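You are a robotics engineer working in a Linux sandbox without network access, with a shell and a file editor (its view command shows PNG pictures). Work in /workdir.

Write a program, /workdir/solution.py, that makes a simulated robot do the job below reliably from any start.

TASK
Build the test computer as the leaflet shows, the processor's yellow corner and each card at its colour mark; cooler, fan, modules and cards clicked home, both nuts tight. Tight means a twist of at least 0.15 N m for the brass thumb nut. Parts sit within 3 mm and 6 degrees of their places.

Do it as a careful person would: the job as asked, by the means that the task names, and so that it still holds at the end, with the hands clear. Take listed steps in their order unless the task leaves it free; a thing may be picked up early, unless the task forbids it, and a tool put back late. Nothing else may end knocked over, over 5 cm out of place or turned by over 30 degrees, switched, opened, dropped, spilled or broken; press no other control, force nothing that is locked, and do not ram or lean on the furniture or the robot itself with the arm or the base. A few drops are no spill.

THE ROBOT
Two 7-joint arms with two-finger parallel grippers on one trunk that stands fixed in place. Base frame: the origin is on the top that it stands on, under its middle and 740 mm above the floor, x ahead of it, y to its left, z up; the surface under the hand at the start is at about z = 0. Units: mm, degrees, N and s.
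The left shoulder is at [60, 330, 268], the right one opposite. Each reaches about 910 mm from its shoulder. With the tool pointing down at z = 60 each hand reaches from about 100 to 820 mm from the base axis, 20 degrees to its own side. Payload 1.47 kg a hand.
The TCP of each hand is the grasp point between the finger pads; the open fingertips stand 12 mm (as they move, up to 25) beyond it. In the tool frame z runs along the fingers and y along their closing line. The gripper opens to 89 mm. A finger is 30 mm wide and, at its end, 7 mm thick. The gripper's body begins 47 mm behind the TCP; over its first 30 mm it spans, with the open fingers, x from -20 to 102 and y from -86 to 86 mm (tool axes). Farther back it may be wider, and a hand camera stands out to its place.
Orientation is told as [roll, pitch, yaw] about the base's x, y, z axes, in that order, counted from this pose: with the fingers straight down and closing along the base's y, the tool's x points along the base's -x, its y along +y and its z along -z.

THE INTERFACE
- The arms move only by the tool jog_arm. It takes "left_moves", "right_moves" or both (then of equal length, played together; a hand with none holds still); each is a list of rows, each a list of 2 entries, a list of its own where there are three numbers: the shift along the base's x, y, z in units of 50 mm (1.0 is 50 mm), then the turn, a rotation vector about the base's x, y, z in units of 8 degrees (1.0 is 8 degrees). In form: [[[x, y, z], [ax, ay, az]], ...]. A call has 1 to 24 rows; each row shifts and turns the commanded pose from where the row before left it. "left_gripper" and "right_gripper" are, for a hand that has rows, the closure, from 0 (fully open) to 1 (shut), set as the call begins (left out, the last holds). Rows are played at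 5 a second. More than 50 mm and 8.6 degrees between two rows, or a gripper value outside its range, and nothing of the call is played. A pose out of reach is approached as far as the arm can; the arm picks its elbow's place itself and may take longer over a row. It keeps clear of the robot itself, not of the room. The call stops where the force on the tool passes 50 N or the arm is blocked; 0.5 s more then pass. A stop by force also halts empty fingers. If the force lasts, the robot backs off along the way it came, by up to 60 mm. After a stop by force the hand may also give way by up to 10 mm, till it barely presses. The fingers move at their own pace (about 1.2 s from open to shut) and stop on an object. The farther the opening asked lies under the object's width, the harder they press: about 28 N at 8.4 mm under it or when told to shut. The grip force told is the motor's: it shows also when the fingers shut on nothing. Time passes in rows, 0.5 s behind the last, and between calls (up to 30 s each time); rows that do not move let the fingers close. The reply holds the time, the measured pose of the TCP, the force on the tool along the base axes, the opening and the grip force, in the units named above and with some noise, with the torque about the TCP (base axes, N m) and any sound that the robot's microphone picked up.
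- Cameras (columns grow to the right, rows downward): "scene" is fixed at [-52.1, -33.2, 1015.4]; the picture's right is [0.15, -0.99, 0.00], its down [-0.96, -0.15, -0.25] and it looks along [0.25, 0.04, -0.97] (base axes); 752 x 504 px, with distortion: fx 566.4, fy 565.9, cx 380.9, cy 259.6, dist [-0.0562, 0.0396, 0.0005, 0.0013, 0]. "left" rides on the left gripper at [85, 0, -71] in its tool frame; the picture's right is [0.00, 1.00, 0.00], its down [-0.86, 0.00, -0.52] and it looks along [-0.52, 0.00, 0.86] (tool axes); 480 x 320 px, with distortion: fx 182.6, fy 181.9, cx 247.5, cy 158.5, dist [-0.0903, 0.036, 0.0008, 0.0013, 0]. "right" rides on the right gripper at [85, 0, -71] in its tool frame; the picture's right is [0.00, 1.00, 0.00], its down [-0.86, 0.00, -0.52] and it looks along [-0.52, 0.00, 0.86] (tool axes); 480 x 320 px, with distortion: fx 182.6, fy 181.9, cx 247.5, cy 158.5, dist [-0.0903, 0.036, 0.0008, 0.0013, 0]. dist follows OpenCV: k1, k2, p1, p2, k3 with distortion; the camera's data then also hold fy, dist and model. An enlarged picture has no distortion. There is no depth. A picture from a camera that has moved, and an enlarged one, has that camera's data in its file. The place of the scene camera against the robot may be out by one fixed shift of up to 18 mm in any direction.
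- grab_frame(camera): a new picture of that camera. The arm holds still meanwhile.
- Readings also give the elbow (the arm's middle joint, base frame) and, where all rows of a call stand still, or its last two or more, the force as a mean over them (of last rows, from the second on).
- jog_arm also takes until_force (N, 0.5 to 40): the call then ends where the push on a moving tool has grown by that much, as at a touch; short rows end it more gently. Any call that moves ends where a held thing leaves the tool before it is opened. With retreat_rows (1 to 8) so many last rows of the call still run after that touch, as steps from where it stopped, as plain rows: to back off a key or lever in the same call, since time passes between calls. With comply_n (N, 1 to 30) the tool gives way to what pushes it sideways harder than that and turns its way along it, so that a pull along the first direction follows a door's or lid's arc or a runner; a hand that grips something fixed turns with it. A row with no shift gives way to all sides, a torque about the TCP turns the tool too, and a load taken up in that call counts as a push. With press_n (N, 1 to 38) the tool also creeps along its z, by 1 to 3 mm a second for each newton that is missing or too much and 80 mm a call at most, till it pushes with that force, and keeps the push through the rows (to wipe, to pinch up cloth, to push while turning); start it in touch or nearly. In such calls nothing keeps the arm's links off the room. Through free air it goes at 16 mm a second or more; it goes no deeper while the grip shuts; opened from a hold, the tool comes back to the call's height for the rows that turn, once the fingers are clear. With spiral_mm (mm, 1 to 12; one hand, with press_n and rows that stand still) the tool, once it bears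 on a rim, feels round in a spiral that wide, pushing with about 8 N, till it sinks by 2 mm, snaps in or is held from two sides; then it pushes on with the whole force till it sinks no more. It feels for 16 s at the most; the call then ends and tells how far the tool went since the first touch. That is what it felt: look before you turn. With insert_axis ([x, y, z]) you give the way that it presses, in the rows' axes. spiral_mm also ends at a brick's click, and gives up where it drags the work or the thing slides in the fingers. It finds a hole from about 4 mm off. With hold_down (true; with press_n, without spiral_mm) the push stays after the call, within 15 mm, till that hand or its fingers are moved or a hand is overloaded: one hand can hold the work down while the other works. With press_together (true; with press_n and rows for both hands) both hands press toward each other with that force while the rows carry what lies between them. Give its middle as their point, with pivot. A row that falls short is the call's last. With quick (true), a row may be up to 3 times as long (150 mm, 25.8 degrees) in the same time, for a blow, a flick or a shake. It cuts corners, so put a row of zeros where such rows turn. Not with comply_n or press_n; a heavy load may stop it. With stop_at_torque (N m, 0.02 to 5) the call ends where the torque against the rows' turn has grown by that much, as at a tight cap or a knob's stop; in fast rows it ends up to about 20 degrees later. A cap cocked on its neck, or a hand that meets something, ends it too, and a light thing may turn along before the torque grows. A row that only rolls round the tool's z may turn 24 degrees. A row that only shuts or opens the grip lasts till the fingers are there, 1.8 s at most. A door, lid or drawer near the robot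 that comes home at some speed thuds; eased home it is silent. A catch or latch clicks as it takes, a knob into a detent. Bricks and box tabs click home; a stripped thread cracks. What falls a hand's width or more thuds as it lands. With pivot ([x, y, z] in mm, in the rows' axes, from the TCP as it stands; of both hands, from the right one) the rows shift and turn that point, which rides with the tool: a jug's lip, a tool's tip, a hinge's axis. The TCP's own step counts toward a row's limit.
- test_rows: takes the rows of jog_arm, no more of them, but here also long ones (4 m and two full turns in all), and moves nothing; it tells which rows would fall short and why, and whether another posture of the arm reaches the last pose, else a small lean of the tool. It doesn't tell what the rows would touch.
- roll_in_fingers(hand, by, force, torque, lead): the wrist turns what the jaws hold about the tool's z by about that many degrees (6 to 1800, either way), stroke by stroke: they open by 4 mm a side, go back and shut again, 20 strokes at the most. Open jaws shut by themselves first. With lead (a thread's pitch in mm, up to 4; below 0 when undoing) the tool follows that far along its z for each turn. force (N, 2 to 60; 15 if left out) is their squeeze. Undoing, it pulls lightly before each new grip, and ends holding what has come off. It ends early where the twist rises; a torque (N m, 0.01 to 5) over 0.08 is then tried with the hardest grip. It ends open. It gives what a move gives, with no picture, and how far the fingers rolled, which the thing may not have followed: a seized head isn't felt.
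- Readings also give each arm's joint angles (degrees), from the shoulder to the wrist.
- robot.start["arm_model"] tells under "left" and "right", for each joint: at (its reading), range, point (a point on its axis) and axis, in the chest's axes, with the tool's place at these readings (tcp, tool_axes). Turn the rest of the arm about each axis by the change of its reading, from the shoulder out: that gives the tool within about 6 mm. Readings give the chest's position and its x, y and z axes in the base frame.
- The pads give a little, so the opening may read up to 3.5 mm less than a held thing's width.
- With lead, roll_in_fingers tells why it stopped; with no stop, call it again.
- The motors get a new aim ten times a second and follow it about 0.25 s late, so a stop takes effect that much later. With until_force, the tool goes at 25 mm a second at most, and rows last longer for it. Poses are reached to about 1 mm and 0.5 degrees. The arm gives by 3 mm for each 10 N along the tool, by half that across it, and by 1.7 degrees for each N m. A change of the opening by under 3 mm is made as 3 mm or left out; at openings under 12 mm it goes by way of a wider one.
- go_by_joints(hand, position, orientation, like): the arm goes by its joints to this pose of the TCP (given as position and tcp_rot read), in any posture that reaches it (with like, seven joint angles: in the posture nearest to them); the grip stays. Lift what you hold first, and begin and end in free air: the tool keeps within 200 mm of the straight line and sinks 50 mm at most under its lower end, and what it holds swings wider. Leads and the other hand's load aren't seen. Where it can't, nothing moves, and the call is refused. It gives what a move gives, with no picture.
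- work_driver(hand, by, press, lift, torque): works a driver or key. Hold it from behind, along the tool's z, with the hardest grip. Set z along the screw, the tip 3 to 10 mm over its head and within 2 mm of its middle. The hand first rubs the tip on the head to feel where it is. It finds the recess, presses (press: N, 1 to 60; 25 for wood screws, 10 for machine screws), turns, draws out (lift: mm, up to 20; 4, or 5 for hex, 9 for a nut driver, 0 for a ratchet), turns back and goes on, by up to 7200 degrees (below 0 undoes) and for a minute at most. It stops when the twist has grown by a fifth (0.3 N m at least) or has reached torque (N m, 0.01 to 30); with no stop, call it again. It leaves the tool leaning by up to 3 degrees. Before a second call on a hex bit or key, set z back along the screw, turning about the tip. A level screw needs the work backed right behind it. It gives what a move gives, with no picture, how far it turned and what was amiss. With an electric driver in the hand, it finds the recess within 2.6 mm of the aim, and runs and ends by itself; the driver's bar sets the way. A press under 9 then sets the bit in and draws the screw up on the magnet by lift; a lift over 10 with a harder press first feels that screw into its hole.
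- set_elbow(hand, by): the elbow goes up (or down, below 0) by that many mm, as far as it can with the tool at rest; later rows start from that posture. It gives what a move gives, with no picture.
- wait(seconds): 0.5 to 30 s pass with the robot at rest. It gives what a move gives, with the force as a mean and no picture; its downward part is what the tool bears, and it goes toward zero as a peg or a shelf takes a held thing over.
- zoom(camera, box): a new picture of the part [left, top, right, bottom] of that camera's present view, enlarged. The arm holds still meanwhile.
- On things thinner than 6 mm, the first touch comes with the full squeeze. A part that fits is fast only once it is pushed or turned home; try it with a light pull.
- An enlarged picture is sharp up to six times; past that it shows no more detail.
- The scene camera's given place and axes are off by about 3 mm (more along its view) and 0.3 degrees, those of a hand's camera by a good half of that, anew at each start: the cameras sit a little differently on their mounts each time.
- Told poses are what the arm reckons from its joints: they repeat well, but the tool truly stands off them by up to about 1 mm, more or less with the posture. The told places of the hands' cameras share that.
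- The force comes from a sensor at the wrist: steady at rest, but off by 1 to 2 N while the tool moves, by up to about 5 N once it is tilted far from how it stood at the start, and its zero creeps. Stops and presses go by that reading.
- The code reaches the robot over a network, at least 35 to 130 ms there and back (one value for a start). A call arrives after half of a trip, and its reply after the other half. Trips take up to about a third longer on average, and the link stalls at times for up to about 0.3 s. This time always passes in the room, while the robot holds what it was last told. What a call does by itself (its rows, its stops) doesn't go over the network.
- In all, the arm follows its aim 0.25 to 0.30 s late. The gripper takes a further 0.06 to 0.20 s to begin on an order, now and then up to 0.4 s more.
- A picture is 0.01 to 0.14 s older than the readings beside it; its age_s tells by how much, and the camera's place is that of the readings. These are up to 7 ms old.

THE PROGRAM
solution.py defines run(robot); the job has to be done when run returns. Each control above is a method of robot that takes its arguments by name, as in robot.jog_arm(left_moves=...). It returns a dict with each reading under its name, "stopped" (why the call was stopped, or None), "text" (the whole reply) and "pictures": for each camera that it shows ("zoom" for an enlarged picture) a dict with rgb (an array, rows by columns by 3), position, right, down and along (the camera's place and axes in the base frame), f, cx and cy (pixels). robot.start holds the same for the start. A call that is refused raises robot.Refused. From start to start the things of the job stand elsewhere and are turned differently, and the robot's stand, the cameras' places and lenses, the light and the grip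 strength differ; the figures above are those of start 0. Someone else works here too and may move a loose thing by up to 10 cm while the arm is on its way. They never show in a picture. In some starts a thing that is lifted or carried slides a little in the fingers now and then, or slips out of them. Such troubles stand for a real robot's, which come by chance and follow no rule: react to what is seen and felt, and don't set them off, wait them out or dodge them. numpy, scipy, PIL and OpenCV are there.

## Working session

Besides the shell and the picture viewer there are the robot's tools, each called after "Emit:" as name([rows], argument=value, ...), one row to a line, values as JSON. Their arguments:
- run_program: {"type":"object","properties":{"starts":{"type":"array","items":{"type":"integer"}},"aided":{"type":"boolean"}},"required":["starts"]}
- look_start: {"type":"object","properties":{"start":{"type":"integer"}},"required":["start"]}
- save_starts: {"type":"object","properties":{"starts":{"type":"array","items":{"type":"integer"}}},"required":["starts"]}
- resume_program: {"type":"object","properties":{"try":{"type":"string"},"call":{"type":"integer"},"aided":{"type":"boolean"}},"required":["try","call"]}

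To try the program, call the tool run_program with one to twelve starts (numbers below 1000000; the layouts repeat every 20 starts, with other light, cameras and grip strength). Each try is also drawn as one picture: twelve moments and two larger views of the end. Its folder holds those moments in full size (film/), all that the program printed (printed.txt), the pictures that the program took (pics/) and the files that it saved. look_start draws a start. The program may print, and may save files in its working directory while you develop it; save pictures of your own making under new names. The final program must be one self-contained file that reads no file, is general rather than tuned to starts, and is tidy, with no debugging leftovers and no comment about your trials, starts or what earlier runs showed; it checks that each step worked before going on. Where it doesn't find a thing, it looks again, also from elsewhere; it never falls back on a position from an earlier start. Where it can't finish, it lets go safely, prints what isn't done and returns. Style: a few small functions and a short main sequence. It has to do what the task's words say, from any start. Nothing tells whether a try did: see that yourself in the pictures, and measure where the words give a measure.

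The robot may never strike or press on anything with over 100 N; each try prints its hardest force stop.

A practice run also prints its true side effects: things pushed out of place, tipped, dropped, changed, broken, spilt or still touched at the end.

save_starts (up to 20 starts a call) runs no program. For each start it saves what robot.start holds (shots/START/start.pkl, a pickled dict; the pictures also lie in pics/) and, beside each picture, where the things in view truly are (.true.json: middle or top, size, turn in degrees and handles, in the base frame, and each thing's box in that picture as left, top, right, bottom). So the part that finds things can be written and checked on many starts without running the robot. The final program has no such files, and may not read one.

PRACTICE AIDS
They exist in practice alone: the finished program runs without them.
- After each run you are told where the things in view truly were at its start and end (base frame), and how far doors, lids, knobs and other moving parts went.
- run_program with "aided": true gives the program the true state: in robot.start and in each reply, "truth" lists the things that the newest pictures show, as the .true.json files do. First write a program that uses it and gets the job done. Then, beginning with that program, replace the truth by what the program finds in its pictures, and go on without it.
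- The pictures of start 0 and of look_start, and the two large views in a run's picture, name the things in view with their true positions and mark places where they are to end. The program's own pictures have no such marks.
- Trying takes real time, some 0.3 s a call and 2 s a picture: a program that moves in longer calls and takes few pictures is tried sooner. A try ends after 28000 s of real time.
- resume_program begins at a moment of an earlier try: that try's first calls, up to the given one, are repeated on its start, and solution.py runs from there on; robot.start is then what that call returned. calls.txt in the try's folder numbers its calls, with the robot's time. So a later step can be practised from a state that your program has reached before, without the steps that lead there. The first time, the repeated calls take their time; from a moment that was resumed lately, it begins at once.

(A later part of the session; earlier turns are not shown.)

```bash
cd /workdir && wc -l src/*.py dev/*.py && cat src/a_geometry.py src/b_shapes.py
```

```text
   95 src/a_geometry.py
  126 src/b_shapes.py
  125 src/c_arm.py
  132 src/d_vision.py
  154 src/e_motion.py
  106 src/f_room.py
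   98 src/h_skills.py
   16 dev/armviz.py
   20 dev/armviz2.py
   12 dev/armviz3.py
   22 dev/armviz4.py
   55 dev/ba.py
    6 dev/build.py
   22 dev/dv.py
   59 dev/kin.py
   33 dev/log.py
   12 dev/m1.py
    8 dev/m2.py
   21 dev/m3.py
   20 dev/m4.py
   18 dev/m5.py
   26 dev/m6.py
   15 dev/m7.py
   13 dev/m8.py
   73 dev/meas.py
    8 dev/show.py
   14 dev/t1.py
   21 dev/t2.py
   29 dev/t3.py
   28 dev/t4.py
    7 dev/t5.py
    9 dev/truthroom.py
   15 dev/x1.py
   13 dev/x2.py
 1431 total
"""Builds the test computer in the leaflet's order. Lengths are in mm, angles in degrees."""
import itertools
from dataclasses import dataclass

import cv2
import numpy as np
from scipy.ndimage import gaussian_filter1d
from scipy.spatial.transform import Rotation


class Trouble(Exception):
    """A step did not work."""


# ---------------------------------------------------------------- geometry

def frame(place=(0, 0, 0), turn=(0, 0, 0)):
    """A 4x4 pose from a position and a rotation vector."""
    pose = np.eye(4)
    pose[:3, :3] = Rotation.from_rotvec(np.array(turn, float), degrees=True).as_matrix()
    pose[:3, 3] = place
    return pose


def upright(x, y, z, yaw=0):
    return frame((x, y, z), (0, 0, yaw))


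def raised(pose, height):
    return frame((0, 0, height)) @ pose


def apply(pose, points):
    return np.asarray(points, float) @ pose[:3, :3].T + pose[:3, 3]


def turn_between(first, second):
    return Rotation.from_matrix(second[:3, :3] @ first[:3, :3].T).as_rotvec(degrees=True)


def yaw_of(pose):
    return np.degrees(np.arctan2(pose[1, 0], pose[0, 0]))


def tilt_of(pose):
    return np.degrees(np.arccos(np.clip(pose[2, 2], -1, 1)))


def unit(vectors):
    return vectors / np.maximum(np.linalg.norm(vectors, axis=-1, keepdims=True), 1e-9)


def box(x, y, z):
    """A box from its three spans, as a row of middle and half sizes."""
    spans = np.array([x, y, z], float)
    return np.r_[spans.mean(1), np.abs(spans[:, 1] - spans[:, 0]) / 2]


def skin(boxes, step):
    """Points spread over the faces of boxes."""
    points = []
    for row in boxes:
        axes = [np.linspace(-1, 1, int(np.ceil(2 * half / step)) + 1) for half in row[3:]]
        grid = np.stack(np.meshgrid(*axes), -1).reshape(-1, 3)
        points.append(row[:3] + row[3:] * grid[np.abs(grid).max(1) == 1])
    return np.concatenate(points)


def distance_to(solids, points):
    """Signed distance from each point to the nearest of solids, a list of (pose, boxes)."""
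    nearest = np.full(points.shape[:-1], 1e3)
    for pose, boxes in solids:
        out = np.abs(apply(inv(pose), points)[..., None, :] - boxes[:, :3]) - boxes[:, 3:]
        distance = np.linalg.norm(np.maximum(out, 0), axis=-1) + np.minimum(out.max(-1), 0)
        nearest = np.minimum(nearest, distance.min(-1))
    return nearest


def hidden_by(solids, eye, points):
    """Which points the solids hide from an eye."""
    hidden = np.zeros(len(points), bool)
    for pose, boxes in solids:
        origin = apply(inv(pose), eye) - boxes[:, :3]
        ray = (points - eye) @ pose[:3, :3]
        ray = np.where(np.abs(ray) < 1e-9, 1e-9, ray)[:, None]
        half = np.maximum(boxes[:, 3:] - 0.3, 0.05)
        ends = np.stack([(-half - origin) / ray, (half - origin) / ray])
        enter, leave = ends.min(0).max(-1), ends.max(0).min(-1)
        hidden |= ((enter < leave) & (enter < 1) & (enter > 0)).any(1)
    return hidden


inv = np.linalg.inv
DOWN = frame(turn=(0, 180, 0))



# ---------------------------------------------------------------- shapes

UP, NO_FACE = np.array([0., 0, 1]), np.zeros(3)


def edge(start, end, faces=(UP, NO_FACE), sign=0, pitch=3):
    """Samples of an edge: point, direction, the faces to its left and right, and +1 if the left one is brighter.

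    An edge counts where just one of its two faces is turned to the camera, so one with a single face is a marking.
    """
    start, end = np.array(start, float), np.array(end, float)
    count = max(round(np.linalg.norm(end - start) / pitch), 2)
    return np.array([[*point, *unit(end - start), *faces[0], *faces[1], sign]
                     for point in np.linspace(start, end, count + 2)[1:-1]])


def rectangle(x, y, half_x, half_y):
    return np.array([(-1, -1), (1, -1), (1, 1), (-1, 1)]) * (half_x, half_y) + (x, y)


def circle(x, y, radius, sides=12):
    angles = np.arange(sides) * 2 * np.pi / sides
    return np.c_[np.cos(angles), np.sin(angles)] * radius * (1 + 4.4 / sides ** 2) + (x, y)


def marking(corners, z, sign, pitch=3):
    """The border of a flat patch that is brighter (+1) or darker (-1) than what is round it."""
    return np.concatenate([edge((*a, z), (*b, z), sign=sign, pitch=pitch)
                           for a, b in zip(corners, np.roll(corners, -1, 0))])


def outline(corners, low, high, sign=0, pitch=3, foot=True):
    """The silhouette of an upright prism; without foot, only that of its top."""
    following = np.roll(corners, -1, 0)
    sides = np.cross(unit(np.c_[following - corners, np.zeros(len(corners))]), UP)
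    edges = []
    for k, (a, b) in enumerate(zip(corners, following)):
        edges.append(edge((*a, high), (*b, high), (UP, sides[k]), sign, pitch))
        if foot:
            edges.append(edge((*a, low), (*b, low), (sides[k], -UP), sign, pitch))
            edges.append(edge((*a, low), (*a, high), (sides[k - 1], sides[k]), sign, pitch))
    return np.concatenate(edges)


def block(x, y, half_x, half_y, low, high):
    return box((x - half_x, x + half_x), (y - half_y, y + half_y), (low, high))


class Shape:
    def __init__(self, boxes, edges):
        self.boxes, self.edges = np.array(boxes), np.concatenate(edges)
        self.skin = skin(self.boxes, 8)
        self.middle = (self.skin.min(0) + self.skin.max(0)) / 2
        self.radius = np.linalg.norm(self.skin - self.middle, axis=1).max()


SOCKET, REGULATOR_SLOT = (55.8, 25.25), (121.95, 25.25)
MEMORY_SLOTS = (69.85, -61.9), (69.85, -85.95)
CARD_SLOTS = (-95.4, 15.25), (-54.72, 15.25), (-14.05, 15.25)
POSTS = (20.3, 25.25), (91.3, 25.25)
STUDS = (-120.5, 90.9), (23.55, 90.9)
MARKS = [rectangle(x, -39.85, 11.15, 8.13) for x, _ in CARD_SLOTS]

CHASSIS = Shape(
    [block(0, 0, 142, 105, 0, 8), block(0, -10, 138, 90, 8, 15), block(*SOCKET, 22.9, 22.9, 15, 24),
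     block(*REGULATOR_SLOT, 4.3, 33.7, 15, 24.2), block(-48.5, 91.2, 79.4, 6.9, 90, 96.7)]
    + [block(*slot, 55.75, 4.2, 15, 23.1) for slot in MEMORY_SLOTS]
    + [block(x, 15.25, 4.65, 44, 15, 29) for x in np.linspace(-95.4, -14.05, 5)]
    + [block(*post, 5.5, 5.5, 15, 28.2) for post in POSTS]
    + [block(*stud, half, half, 8, top) for stud in STUDS for half, top in ((7, 98.5), (3, 118))],
    [marking(mark, 14.92, 1, 4) for mark in MARKS]
    + [marking(rectangle(-45.3, -91.8, 22.1, 3.6), 14.92, 1, 5),
       marking(np.array([(19.8, -10.7), (36.2, -10.7), (19.8, 5.7)]), 14.92, 1),
       marking(rectangle(*SOCKET, 18.05, 18.05), 24, -1, 4),
       outline(rectangle(-92.5, -69.9, 13.45, 13.45), 15, 16.3, 0, 6, False),
       outline(rectangle(0, -10, 138, 90), 8, 15, 0, 10, False),
       outline(rectangle(*REGULATOR_SLOT, 4.3, 33.7), 15, 24.25, 0, 4, False),
       outline(rectangle(-48.5, 91.2, 79.4, 6.9), 90, 96.7, 0, 6, False)]
    + [outline(rectangle(*slot, 55.75, 4.17), 15, 23.1, 0, 5, False) for slot in MEMORY_SLOTS]
    + [outline(rectangle(*slot, 4.65, 44.05), 15, 29, 1, 5, False) for slot in CARD_SLOTS])


def tray(depth, boxes):
    return Shape([block(0, 0, 95, depth, 0, 10), block(0, depth - 8, 95, 2, 10, 28)] + boxes,
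                 [outline(rectangle(0, 0, 95, depth), 0, 10, 0, 6),
                  outline(rectangle(0, depth - 8, 95, 2), 10, 28, 0, 6, False)])


CHIP_HOLDER = tray(110, [block(-60, -10, 16, 16, 10, 20), block(-45, 62, 20, 20, 10, 21), block(65, 58, 4, 33, 10, 18),
                         block(-35, -64, 55, 4, 10, 18), block(-35, -96, 55, 4, 10, 18)])
CARD_HOLDER = tray(100, [block(x, -13.7, 4.5, 43, 10, 22) for x in (-76, -31, 14)])

PROCESSOR = Shape(
    [block(0, 0, 22.5, 22.5, 0, 2.8), block(0, 0, 13.65, 13.65, 2.8, 4.6)],
    [outline(np.array([(-22.5, -16.5), (-16.5, -22.5), (22.5, -22.5), (22.5, 22.5), (-22.5, 22.5)]), 0, 2.8),
     outline(rectangle(0, 0, 13.65, 13.65), 2.8, 4.6, 1, 2.5),
     edge((-7.5, -22.5, 2.8), (-22.5, -7.5, 2.8), sign=1, pitch=1.5)])
COOLER = Shape(
    [block(0, 0, 25.8, 26, 0, 5), block(0, 0, 41, 6, 0, 5)] + [block(x, 0, 0.78, 26, 5, 30) for x in range(-25, 26, 5)]
    + [block(x, 0, 2.4, 2.4, -9, 8.3) for x in (-35.5, 35.5)]
    + [block(*pin, 1, 1, 30, 37) for pin in rectangle(0, 0, 20, 20)],
    [outline(rectangle(x, 0, 0.78, 26), 5, 30, 0, 8, False) for x in range(-25, 26, 5)]
    + [outline(rectangle(0, 0, 25.8, 26), 0, 30), outline(rectangle(0, 0, 41, 6), 0, 5)]
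    + [outline(circle(x, 0, 3.5, 8), 5, 8.3, 0, 3, False) for x in (-35.5, 35.5)])
FAN = Shape(
    [block(0, 0, 25, 25, 0, 12)],
    [outline(np.array([(-22, -25), (22, -25), (25, -22), (25, 22), (22, 25), (-22, 25), (-25, 22), (-25, -22)]),
             0, 12, -1), marking(circle(0, 0, 9.55, 20), 12.2, 1)])
REGULATOR = Shape(
    [block(0, 0, 0.8, 33, -36, 0), block(0, 0, 0.8, 30, -42, -36), block(-4.5, 0, 4, 30, -34, -17)],
    [outline(rectangle(0, 0, 0.8, 33), -36, 0, 0, 2)])
MEMORY = Shape(
    [block(0, 0, 54, 0.8, -26, 0), block(0, 0, 52, 0.8, -31, -26), block(0, 0, 50, 1.8, -24, -13)],
    [outline(rectangle(0, 0, 54, 0.8), -26, 0, 0, 2)])
CARD = Shape(
    [block(0, 0, 0.8, 60, -62, 0), block(0, -5.5, 0.8, 40, -70, -62), block(5, 0, 4, 58, -60, -20),
     block(6.7, 60.7, 9, 0.5, -62, 6.5), block(6.7, 66.3, 9, 6, 5.5, 6.5)],
    [outline(rectangle(0, 0, 0.8, 60), -62, 0), marking(rectangle(6.7, 66.3, 9, 6), 6.5, 0, 2)])
BAR = Shape(
    [block(0, 0, 81, 7, 0, 8)],
    [outline(rectangle(0, 0, 81, 7), 0, 8, 0, 4)] + [marking(circle(x, 0, 3.75, 10), 8, 0) for x in (-72, 72)])
NUT = Shape(
    [block(0, 0, 10.4, 6, 5, 15), block(0, 0, 6, 10.4, 5, 15), block(0, 0, 4, 4, 0, 5)],
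    [outline(circle(0, 0, 11.8, 24), 5, 14.6), outline(circle(0, 0, 6, 12), 0, 5), marking(circle(0, 0, 3.25), 15, -1)])
```

```bash
cd /workdir && cat src/c_arm.py src/d_vision.py
```

```text
# ---------------------------------------------------------------- the robot's shape and reach

def fingertip(gap):
    """How far the fingertips stand beyond the TCP at this opening."""
    return np.sqrt(55 ** 2 - (gap / 2 - 9) ** 2) - 29.8


def hand_boxes(gap):
    tip, boxes = fingertip(gap), []
    for side in (-1, 1):
        for half_x, inner, outer, low, high in ((15, 0, 7, 0, 41), (10, 7, 14, 9, 50), (15, 0, 22, 41, 72),
                                                (7, 22, 36, 52, 85), (7, 36, 50, 61, 95)):
            boxes.append(box((-half_x, half_x), side * (gap / 2 + np.array([inner, outer])), (tip - low, tip - high)))
    return np.array(boxes + [box((-27, 27), (-52, 52), (-47, -150)), box((-52, -27), (-18, 18), (-78, -130)),
                             box((70, 106), (-14, 14), (-62, -100)), box((27, 70), (-7, 7), (-90, -125))])


def finger_edges(side, gap=88.8):
    """The silhouette of an open finger as the hand's own camera sees it."""
    pad, tip = side * gap / 2, fingertip(gap)
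    lines = (((16, pad + 7.4 * side, tip - 4), (16, pad + 7.4 * side, tip - 17)),
             ((15, pad + 3 * side, tip - 1), (15, pad + 6 * side, tip - 1)),
             ((-10, pad, tip - 1.6), (10, pad, tip - 1.6)), ((-14, pad, tip - 22), (-14, pad, tip - 6)))
    return np.concatenate([edge(*line, ((1, 0, 0), NO_FACE), side, 1) for line in lines])


FINGERS = Shape([block(0, 0, 1, 1, -1, 1)], [finger_edges(-1), finger_edges(1)])


def rod(link, start, end, radius, count=2):
    return [(link, *point, radius) for point in np.linspace(start, end, count)]


# Balls (link, x, y, z, radius) that fill the right arm as it points straight up; the left is its mirror image.
ARM_BALLS = np.array(
    rod(0, (0, 0, 40), (0, 0, 200), 50, 4) + rod(0, (0, -5, 268), (0, 20, 268), 52)
    + rod(1, (0, 80, 268), (0, 70, 370), 55) + rod(1, (0, 30, 410), (0, 0, 470), 50)
    + rod(2, (10, 0, 510), (52, 0, 561), 50) + rod(3, (52, -70, 561), (-15, -70, 575), 56)
    + rod(3, (-25, -45, 640), (-25, 0, 730), 52, 3) + rod(4, (-25, 20, 810), (-25, 55, 900), 42)
    + rod(5, (-25, 0, 903), (-101, 0, 903), 46) + rod(5, (-101, 0, 950), (-101, 0, 1000), 44)
    + rod(6, (-101, -22, 1060), (-101, 22, 1060), 40) + rod(6, (-189, 0, 1069), (-150, 0, 1042), 22)
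    + rod(6, (-101, -45, 1105), (-101, 45, 1105), 28, 3) + rod(6, (-101, -15, 1155), (-101, 15, 1155), 22))
POLE_BALLS = np.array(rod(0, (2, 0, 120), (-70, 0, 450), 20, 12) + rod(0, (-70, 0, 480), (-120, 0, 900), 45, 8))
STAND = (np.eye(4), np.array([box((-112, 83), (-30, 30), (82, 110)), block(0, 0, 42, 42, 0, 82)]))
WALL_Y = -505


def ball_gaps(first, first_radii, second, second_radii):
    apart = np.linalg.norm(first[..., :, None, :] - second[..., None, :, :], axis=-1)
    return (apart - first_radii[:, None] - second_radii).min((-1, -2))


class Chain:
    """The kinematics of one arm, for many postures at once."""

    def __init__(self, start, side):
        model = start['arm_model'][side]
        self.mirror = 1 if side == 'right' else -1
        self.rest, self.limits = np.array(model['at']), np.array(model['range'])
        self.axes = unit(np.array(model['axis']))
        self.points = np.array(model['point']) + start['chest position']
        self.tcp = frame(np.array(model['tcp']) + start['chest position'])
        self.tcp[:3, :3] = np.array(model['tool_axes']).T
        self.owner, self.radii = ARM_BALLS[:, 0].astype(int), ARM_BALLS[:, 4]
        straight = ARM_BALLS[:, 1:4] * (1, self.mirror, 1) + (*self.points[0, :2], 0)
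        back = inv(self.links(np.zeros((1, 7)))[0])
        self.centres = np.array([(*apply(back[link], point), 1) for link, point in zip(self.owner, straight)])

    def links(self, joints):
        turns = (joints - self.rest)[..., None] * self.axes
        spins = Rotation.from_rotvec(turns.reshape(-1, 3), degrees=True).as_matrix().reshape(-1, 7, 3, 3)
        links = np.tile(np.eye(4), (len(joints), 7, 1, 1))
        links[..., :3, :3] = spins
        links[..., :3, 3] = self.points - np.einsum('nkij,kj->nki', spins, self.points)
        for k in range(1, 7):
            links[:, k] = links[:, k - 1] @ links[:, k]
        return links

    def tools(self, joints):
        return self.links(joints)[:, 6] @ self.tcp

    def balls(self, joints):
        return np.einsum('nkij,kj->nki', self.links(joints)[:, self.owner, :3], self.centres)

    def solve(self, goal, joints, rounds=30):
        """Takes each posture the shortest way to the goal; tells which got there."""
        joints = joints.copy()
        for _ in range(rounds):
            links = self.links(joints)
            tools = links[:, 6] @ self.tcp
            turn = Rotation.from_matrix(goal[:3, :3] @ tools[:, :3, :3].transpose(0, 2, 1)).as_rotvec()
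            error = np.c_[(goal[:3, 3] - tools[:, :3, 3]) / 300, turn]
            axes = np.einsum('nkij,kj->nki', links[..., :3, :3], self.axes)
            points = np.einsum('nkij,kj->nki', links[..., :3, :3], self.points) + links[..., :3, 3]
            slopes = np.concatenate([np.cross(axes, tools[:, None, :3, 3] - points) / 300, axes], -1)
            square = slopes.transpose(0, 2, 1) @ slopes + 3e-4 * np.eye(6)
            step = np.degrees(slopes @ np.linalg.solve(square, error[..., None]))[..., 0]
            joints += step * 25 / np.maximum(np.abs(step).max(1, keepdims=True), 25)
        return joints, np.abs(error).max(1) < 2e-3

    def postures(self, goal):
        """Elbow-up postures at the goal."""
        out = goal[:2, 3] - self.points[0, :2]
        bearing = np.degrees(np.arctan2(out[1], out[0]))
        seeds = []
        for swivel, lean in itertools.product(range(-75, 76, 15), (-30, 20)):
            spin = self.mirror * (bearing - yaw_of(goal @ DOWN))
            seeds.append([self.mirror * bearing - swivel, lean, swivel, 120, 0, 65, spin % 360 - 180])
        joints, reached = self.solve(goal, np.array(seeds, float))
        joints[:, 4::2] = (joints[:, 4::2] + 180) % 360 - 180
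        return joints[reached & (np.abs(joints[:, 2]) < 100) & (joints[:, 5] > 15)]

    def slack(self, joints):
        """Degrees left before any joint's end."""
        return np.minimum(joints - self.limits[:, 0], self.limits[:, 1] - joints).min(1)

    def own_clearance(self, balls):
        """How far the arm keeps from itself and from the camera's pole."""
        low, high, hand = self.owner <= 1, self.owner >= 4, self.owner == 6
        middle = (self.owner == 2) | (self.owner == 3)
        return np.min([ball_gaps(balls[:, high], self.radii[high], balls[:, low], self.radii[low]),
                       ball_gaps(balls[:, hand], self.radii[hand], balls[:, middle], self.radii[middle]),
                       ball_gaps(balls, self.radii, POLE_BALLS[:, 1:4], POLE_BALLS[:, 4])], 0)



# ---------------------------------------------------------------- seeing

class View:
    """An enlarged picture with its camera, and the hand that hides part of it."""

    def __init__(self, picture, camera, hand):
        self.rgb = picture['rgb'].astype(np.float32)
        self.f, self.centre = picture['f'], np.array([picture['cx'], picture['cy']])
        self.camera, self.eye, self.hand = camera, camera[:3, 3], hand

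    def project(self, points):
        local = (points - self.eye) @ self.camera[:3, :3]
        return local[..., :2] / np.maximum(local[..., 2:], 1) * self.f + self.centre

    def shows(self, points, solids):
        spots = self.project(points)
        shown = ((spots > 3) & (spots < np.array(self.rgb.shape[1::-1]) - 4)).all(1)
        shown[shown] = ~hidden_by(solids + self.hand, self.eye, points[shown])
        return shown

    def edges(self, shape, pose, solids):
        """The shape's edges that show here: their points, their normals in the picture, and their signs."""
        points = apply(pose, shape.edges[:, :3])
        sight = unit(apply(inv(pose), self.eye) - shape.edges[:, :3])
        left, right = ((shape.edges[:, k:k + 3] * sight).sum(1) > 1e-6 for k in (6, 9))
        keep = (left != right) & (np.abs((shape.edges[:, 3:6] * sight).sum(1)) < 0.97)
        keep[keep] = self.shows(points[keep], solids + [(pose, shape.boxes)])
        rows, points = shape.edges[keep], points[keep]
        along = unit(self.project(points + rows[:, 3:6] @ pose[:3, :3].T * 0.1) - self.project(points))
        return rows[:, :3], along[:, ::-1] * (1, -1), rows[:, 12] * np.where(left[keep], 1, -1)

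    def nearest_edges(self, spots, normals, signs, reach):
        """For each spot, how far along its normal the picture has a matching edge, and whether it has one."""
        steps = np.arange(-np.ceil(reach) - 3, np.ceil(reach) + 3.1, 0.5)
        sideways = normals[:, None, None, ::-1] * (1, -1) * np.arange(-2, 3)[:, None]
        grid = (spots[:, None, None] + normals[:, None, None] * steps[:, None, None] + sideways).astype(np.float32)
        strips = cv2.remap(self.rgb, grid.reshape(len(spots), -1, 2), None, cv2.INTER_LINEAR,
                           borderMode=cv2.BORDER_REPLICATE).reshape(*grid.shape[:3], 3)
        slopes = 2 * gaussian_filter1d(strips, 1.5, axis=1, order=1)
        slope = slopes.mean(2)
        strength = np.linalg.norm(slope, axis=2) * (slope.sum(2) * signs[:, None] >= 0)
        ragged = np.linalg.norm(slopes.std(2), axis=2)
        peaks = (strength >= np.roll(strength, 1, 1)) & (strength > np.roll(strength, -1, 1))
        peaks &= (np.abs(steps) <= reach + 0.25) & (strength > FAINT) & (strength > 2 * ragged)
        best = (peaks * np.sqrt(strength) * np.exp(-(steps / reach) ** 2)).argmax(1).clip(1, len(steps) - 2)
        rows = np.arange(len(spots))
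        before, at, after = (strength[rows, best + k] for k in (-1, 0, 1))
        return steps[best] + 0.25 * (before - after) / np.minimum(before - 2 * at + after, -1e-6), peaks[rows, best]


FAINT = 3.0


def edge_maps(rgb):
    """Four layers that tell, whatever the contrast, which way the picture's edges run and which side is brighter."""
    smooth = cv2.GaussianBlur(rgb, (0, 0), 0.7)
    gx, gy = cv2.Sobel(smooth, -1, 1, 0) / 8, cv2.Sobel(smooth, -1, 0, 1) / 8
    xx, xy, yy = (gx * gx).sum(2), (gx * gy).sum(2), (gy * gy).sum(2)
    scale = 2 * cv2.GaussianBlur(xx + yy, (0, 0), 1.6) + FAINT ** 2
    root = np.sqrt(3 * scale)
    return np.dstack([(xx - yy) / scale, 2 * xy / scale, gx.sum(2) / root, gy.sum(2) / root])


def edge_weights(normals, signs):
    """What each of those layers should hold at edges with these normals."""
    x, y = normals.T
    return np.c_[np.c_[x * x - y * y, 2 * x * y] * (signs == 0)[:, None], normals * signs[:, None]].astype(np.float32)


def shifted(shape, pose, changes):
    """The pose after each of several changes: a shift and a turn about the shape's middle, in the shape's axes."""
    moves = np.tile(np.eye(4), (len(changes), 1, 1))
    moves[:, :3, :3] = Rotation.from_rotvec(changes[:, 3:], degrees=True).as_matrix()
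    moves[:, :3, 3] = changes[:, :3] + shape.middle - moves[:, :3, :3] @ shape.middle
    return pose @ moves


def placed(poses, points):
    return points @ poses[:, :3, :3].transpose(0, 2, 1) + poses[:, None, :3, 3]


def search(shape, views, pose, doubt, solids):
    """The change of pose, about as large as the doubt, that lays the shape's edges best on the pictures' edges."""
    random = np.random.default_rng(0)
    cues = []
    for view in views:
        points, normals, signs = view.edges(shape, pose, solids)
        some = random.permutation(len(points))[:160]
        pixels = view.f / np.linalg.norm(apply(pose, shape.middle) - view.eye)
        cues.append((view, edge_maps(view.rgb), points[some], edge_weights(normals, signs)[some], pixels))
    leaders, count = np.zeros((1, 6)), max(sum(len(cue[2]) for cue in cues), 1)
    for spread in (1, 0.45, 0.2, 0.1, 0.05):
        changes = np.r_[leaders, random.choice(leaders, 2500) + random.normal(size=(2500, 6)) * doubt * spread]
        poses, scores = shifted(shape, pose, changes), np.zeros(len(changes))
        for view, maps, points, weights, pixels in cues:
            blur = max(0.5, 0.2 * spread * doubt[:3].max() * pixels)
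            u, v = np.rint(view.project(placed(poses, points))).astype(int).T
            layers = cv2.GaussianBlur(maps, (0, 0), blur)[v.clip(0, len(maps) - 1), u.clip(0, maps.shape[1] - 1)]
            scores += np.einsum('pnk,pk->n', layers, weights) * np.hypot(1, blur / 1.3) / count
        order = np.argsort(0.004 * ((changes / doubt) ** 2).sum(1) - scores)
        leaders = changes[order[:round(10 + 50 * spread)]]
    return leaders[0]


def polish(shape, views, pose, doubt, solids, change):
    """Draws the shape's edges onto the nearest ones in the pictures; gives the pose and the share of them found."""
    for reach in (3, 2, 1.5, 1.5):
        poses = shifted(shape, pose, change + np.r_[np.zeros((1, 6)), 0.01 * np.eye(6)])
        slopes, misses, count = np.zeros((0, 6)), np.zeros(0), 0
        for view in views:
            points, normals, signs = view.edges(shape, poses[0], solids)
            if len(points):
                spots = view.project(placed(poses, points))
                miss, found = view.nearest_edges(spots[0], normals, signs, reach)
                slopes = np.r_[slopes, ((spots[1:] - spots[0]) * normals).sum(2).T[found] / 0.01]
                misses, count = np.r_[misses, miss[found]], count + len(points)
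        step = np.zeros(6)
        for _ in range(5):
            weighted = slopes.T / (1 + ((misses - slopes @ step) / (0.3 * reach)) ** 2)
            step = np.linalg.solve(weighted @ slopes + np.diag(doubt ** -2.), weighted @ misses - change / doubt ** 2)
        change = change + step
    share = (np.abs(misses - slopes @ step) < 1).sum() / max(count, 25)
    return shifted(shape, pose, change[None])[0], share


def fit(shape, views, pose, doubt, solids):
    """Where the shape is, given a guess and its doubt (shifts, then turns, in the shape's axes), and how surely."""
    doubt = np.array(doubt, float)
    starts = np.zeros(6), search(shape, views, pose, doubt, solids)
    return max((polish(shape, views, pose, doubt, solids, start) for start in starts), key=lambda found: found[1])
```

```bash
cd /workdir && cat src/e_motion.py src/f_room.py
```

```text
# ---------------------------------------------------------------- moving

CEILING = 128    # nothing on the table but the leaflet reaches this height
OPEN = 89
TABLE = (np.eye(4), box((-300, 900), (-900, 900), (-100, 0))[None])
LOW_AIR = (np.eye(4), box((-300, 900), (-900, 900), (-100, CEILING))[None])
STILL = [[0, 0, 0], [0, 0, 0]]


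def camera_of(picture):
    camera = frame(picture['position'])
    camera[:3, :3] = np.c_[picture['right'], picture['down'], picture['along']]
    return camera


class Arm:
    def __init__(self, robot, side, room):
        self.robot, self.side, self.room = robot, side, room
        self.chain = Chain(robot.start, side)
        self.read(robot.start)
        self.pose[:3, :3] = self.chain.tcp[:3, :3]
        self.aim, self.lens = self.pose, robot.start['pictures'][side]
        self.told_mount = self.mount = inv(self.pose) @ camera_of(self.lens)

    def read(self, reply):
        self.reply, self.gap = reply, reply[self.side + '_finger_gap']
        self.joints = np.array(reply[self.side + '_joint angles'])
        self.force = np.array(reply[self.side + '_contact_force'])
        turn = Rotation.from_euler('xyz', reply[self.side + '_tcp_rot'], degrees=True)
        self.pose = frame(reply[self.side + '_position'], turn.as_rotvec(degrees=True)) @ DOWN

    def call(self, control, **arguments):
        self.read(getattr(self.robot, control)(**arguments))
        return self.reply['stopped']

    def play(self, rows, gap=None, **options):
        if gap is not None:
            options[self.side + '_gripper'] = float(np.clip(1 - gap / OPEN, 0, 1))
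        return self.call('jog_arm', **{self.side + '_moves': rows}, **options)

    def jog(self, goal, pace=30, **options):
        """Goes straight to the goal, pace mm to a row; tells why it stopped, if it did."""
        shift, turn = goal[:3, 3] - self.aim[:3, 3], turn_between(self.aim, goal)
        count = int(np.clip(max(np.linalg.norm(shift) / pace, np.linalg.norm(turn) / 6) + 1, 1, 22))
        stopped = self.play([[list(shift / count / 50), list(turn / count / 8)]] * count + [STILL] * 2, **options)
        self.aim = self.pose if stopped else goal
        return stopped

    def glide(self, goal, pace=30, **options):
        if self.jog(goal, pace, **options) or np.linalg.norm(self.pose[:3, 3] - goal[:3, 3]) > 4:
            raise Trouble(f'the {self.side} hand was held up')

    def grip(self, gap):
        self.play([STILL] * int(4 + abs(gap - self.gap) / 12), gap)

    def press(self, force, rows=8, **options):
        """Pushes straight down with this force; tells whether a click was heard."""
        self.play([STILL] * rows, press_n=force, insert_axis=[0, 0, -1], **options)
        self.aim = self.pose
        return 'click' in self.reply['text']

    def load(self):
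        return next((thing for thing in self.room.things if thing.base is self), None)

    def margins(self, joints, solids):
        """How much room each posture leaves the arm, in mm beyond what it needs."""
        chain, other = self.chain, self.room.other(self)
        balls, links = chain.balls(joints), (chain.owner > 0) & (chain.owner < 6)
        return np.min([chain.own_clearance(balls) - 15, 3 * (chain.slack(joints) - 4),
                       ball_gaps(balls, chain.radii, other.chain.balls(other.joints[None]), chain.radii) - 15,
                       (balls[..., 1] - chain.radii).min(1) - WALL_Y,
                       (distance_to(solids, balls[:, links]) - chain.radii[links]).min(1) - 10], 0)

    def posture_for(self, poses):
        """The posture at the first pose from which the hand best goes through the others, and its margin."""
        joints = self.chain.postures(poses[-1])
        margins, solids = np.full(len(joints), 35.), [STAND, self.room.leaflet] + self.room.solids()[:1]
        if not len(joints):
            return None, -1e3
        for pose in poses[::-1]:
            joints, reached = self.chain.solve(pose, joints, 10)
            bent = np.minimum(joints[:, 3] - 35, joints[:, 5] - 15)
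            margins = np.min([margins, self.margins(joints, solids), 2 * bent, np.where(reached, 35, -1e3)], 0)
        best = (margins - 0.04 * np.abs(joints[:, 2]) - 0.01 * np.abs(joints - self.joints).sum(1)).argmax()
        return joints[best], margins[best]

    def route(self, posture):
        """Postures on the way to this one, between which the joints can turn evenly without touching anything."""
        load, solids = self.load(), [LOW_AIR, self.room.leaflet]
        points = skin(hand_boxes(self.gap), 60)
        if load:
            points = np.r_[points, apply(load.place, skin(load.shape.boxes, 60))]

        def room_along(*stops):
            path = np.concatenate([np.linspace(a, b, int(np.abs(b - a).max() / 6) + 2) for a, b in zip(stops, stops[1:])])
            room = np.minimum(self.margins(path, solids), distance_to(solids, placed(self.chain.tools(path), points)).min(1))
            return room.min() - min(room[0] - 2, room[-1] - 2, 8)

        if room_along(self.joints, posture) >= 0:
            return [posture]
        random = np.random.default_rng(0)
        for spread in np.linspace(5, 45, 240):
            middle = np.linspace(self.joints, posture, 3 + (spread > 15))[1:-1]
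            stops = middle + (0, -0.5 * spread, 0, -0.5 * spread, 0, 0, 0) + random.normal(size=middle.shape) * spread * 0.6
            if self.margins(stops, solids).min() > 8 and room_along(self.joints, *stops, posture) >= 0:
                return [*stops, posture]
        raise Trouble(f'the {self.side} arm has no free way')

    def travel(self, posture, goal):
        """Goes through the free air above the work to this posture, which has the hand at the goal."""
        stops, steps = [self.joints] + self.route(posture), []
        for a, b in zip(stops, stops[1:]):
            steps.extend(np.linspace(a, b, int((np.abs(b - a) / (60, 40, 60, 40, 60, 40, 150)).max()) + 2)[1:])
        for like, pose in zip(steps, [*self.chain.tools(np.array(steps))[:-1], goal]):
            angles = Rotation.from_matrix((pose @ DOWN)[:3, :3]).as_euler('xyz', degrees=True)
            stopped = self.call('go_by_joints', hand=self.side, position=list(pose[:3, 3]), orientation=list(angles),
                                like=list(like))
            self.aim = self.pose if stopped else pose
            if stopped:
                raise Trouble(f'the {self.side} arm was stopped on its way')

    def go(self, goal):
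        posture, margin = self.posture_for([goal])
        if margin < 0:
            raise Trouble(f'the {self.side} arm cannot get there')
        self.travel(posture, goal)

    def park(self):
        place = upright(345, -350 * self.chain.mirror, 500, 180) @ DOWN
        if np.abs(self.aim - place).max() > 1e-6:
            self.go(place)

    def look(self, point, span):
        """An enlarged picture that shows about span mm to either side of the point."""
        x, y, depth = apply(inv(self.pose @ self.mount), point)
        half = np.clip(self.lens['f'] * span / depth, 27, 159) * np.array([1.5, 1])
        bend = 1 - 0.06 * min((x * x + y * y) / depth ** 2, 1)
        middle = np.array([x, y]) / depth * bend * self.lens['f'] + (self.lens['cx'], self.lens['cy'])
        middle = np.clip(middle, half, (480, 320) - half)
        picture = self.robot.zoom(camera=self.side, box=[*(middle - half), *(middle + half)])['pictures']['zoom']
        self.pose = camera_of(picture) @ inv(self.told_mount)
        return View(picture, self.pose @ self.mount, [(self.pose, hand_boxes(self.gap))])

    def calibrate(self):
        """Finds the camera's true place on the hand from its view of the open fingers."""
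        views = [self.look(apply(self.pose, (0, y, 0)), 22) for y in (-47, 47)]
        for view in views:
            view.hand = []
        seen, share = fit(FINGERS, views, self.pose, (2, 2, 2, 0.01, 0.01, 0.01), [])
        if share > 0.7:
            self.mount = inv(seen) @ self.pose @ self.mount
        return share > 0.7


# ---------------------------------------------------------------- the things of the job

class Thing:
    """A thing with its place on what carries it: another thing, a hand, or None for the room."""

    def __init__(self, name, shape, base=None, place=None):
        self.name, self.shape, self.base, self.place = name, shape, base, place

    @property
    def pose(self):
        return self.place if self.base is None else self.base.pose @ self.place

    def set(self, pose, base):
        self.base, self.place = base, pose if base is None else inv(base.pose) @ pose


@dataclass
class Kind:
    shape: Shape
    width: float         # between the fingers
    tips: float          # height of the fingertips on the part
    grip_yaws: tuple
    pitch: float         # how far the hand may lean about its closing line
    seat_yaws: tuple     # the turns in which it fits
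    entry: float         # from first touching its seat to home
    clicks: bool

    def grips(self):
        """The tool's poses on the part."""
        for yaw, pitch in itertools.product(self.grip_yaws, range(-self.pitch, self.pitch + 1, 10)):
            lean = np.sin(np.radians(pitch))
            tips = upright(0, 0, self.tips + 11 * abs(lean), yaw) @ DOWN
            yield tips @ frame(turn=(0, pitch, 0)) @ frame((0, 0, -fingertip(self.width)))


KINDS = {'processor': Kind(PROCESSOR, 45, 0, (0, 180), 0, (0,), 3, False),
         'cooler': Kind(COOLER, 52, 10, (0, 180), 20, (0, 180), 9, True),
         'fan': Kind(FAN, 50, 2.5, (0, 90, 180, 270), 20, (0, 90, 180, 270), 7, True),
         'regulator': Kind(REGULATOR, 1.6, -14, (90, 270), 30, (0,), 6, True),
         'memory': Kind(MEMORY, 1.6, -11.5, (0, 180), 30, (0,), 5, True),
         'card': Kind(CARD, 1.6, -14, (90, 270), 30, (0,), 8, True),
         'bar': Kind(BAR, 14, 1, (0, 180), 20, (0, 180), 19.5, False),
         'nut': Kind(NUT, 24, 5.5, range(0, 360, 30), 0, range(0, 360, 30), 3, False)}


class Part(Thing):
    def __init__(self, name, kind, holder, home, seat):
        super().__init__(name, KINDS[kind].shape, holder, home)
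        self.kind, self.seat, self.done = KINDS[kind], seat, False


class Room:
    def __init__(self, robot):
        self.chassis = Thing('chassis', CHASSIS)
        chips, cards = self.holders = Thing('chip holder', CHIP_HOLDER), Thing('card holder', CARD_HOLDER)
        self.parts = [
            Part('processor', 'processor', chips, upright(-60, -10, 20), (*SOCKET, 24)),
            Part('cooler', 'cooler', chips, upright(-45, 62, 21), (*SOCKET, 28.6)),
            Part('fan', 'fan', chips, upright(12, -10, 14), (*SOCKET, 58.6)),
            Part('regulator', 'regulator', chips, frame((67.65, 58, 54.4), (0, 4, 0)), (*REGULATOR_SLOT, 60.3)),
            *(Part(f'memory module {k + 1}', 'memory', chips, frame((-35, y, 43.3), (2, 0, 0)), (*MEMORY_SLOTS[k], 49.1))
              for k, y in enumerate((-64.5, -96.5))),
            *(Part(f'{colour} card', 'card', cards, frame((45 * k - 72, -8.2, 84.3), (0, 4, 0)),
                   (CARD_SLOTS[k][0], 20.75, 91)) for k, colour in enumerate(('red', 'blue', 'green'))),
            Part('clamp bar', 'bar', cards, upright(70, -3, 19, 90), (*np.mean(STUDS, 0), 98.5)),
            *(Part(f'nut {k + 1}', 'nut', chips, upright(72, y, 10), (*STUDS[k], 106.5)) for k, y in enumerate((-32, -88)))]
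        self.things = [self.chassis, *self.holders, *self.parts]
        self.arms = [Arm(robot, side, self) for side in ('right', 'left')]
        self.put_leaflet(420)

    def put_leaflet(self, front):
        self.leaflet = frame((front, 0, 0), (0, 26, 0)), box((0, 200), (-330, 420), (0, 300))[None]

    def other(self, arm):
        return self.arms[arm is self.arms[0]]

    def solids(self, *without):
        return [(thing.pose, thing.shape.boxes) for thing in self.things if thing not in without]

    def seats(self, part):
        return [self.chassis.pose @ upright(*part.seat, yaw) for yaw in part.kind.seat_yaws]

    def hand_room(self, tool, gap, part):
        """How far a hand that has come straight down to this pose keeps from everything but the part."""
        boxes = hand_boxes(gap)
        points = np.concatenate([apply(raised(tool, height), skin(boxes, 12)) for height in (0, 40)])
        others = np.concatenate([apply(thing.pose, thing.shape.skin) for thing in self.things if thing is not part])
        others = others[(np.linalg.norm(others - tool[:3, 3], axis=1) < 170) & (others[:, 2] > points[:, 2].min() - 8)]
        return min(distance_to(self.solids(part) + [TABLE, STAND, self.leaflet], points).min(),
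                   distance_to([(raised(tool, height), boxes) for height in (0, 15, 30, 50)], others).min(initial=99))


def above(tool, part, pose):
    """The tool's pose raised so far that the part in it hangs clear of everything."""
    return raised(tool, CEILING + 15 - apply(pose, part.shape.skin)[:, 2].min())


def approach(room, arm, part, pose, grip):
    """How well the arm can hold the part at this pose, coming from above: a score, and the posture to come from."""
    tool = pose @ grip
    posture, margin = arm.posture_for([above(tool, part, pose), raised(tool, 50), tool])
    if margin > -20:
        margin = min(margin, 25 + 8 * (room.hand_room(tool, part.kind.width + 10, part) - 1))
    return margin, posture
```

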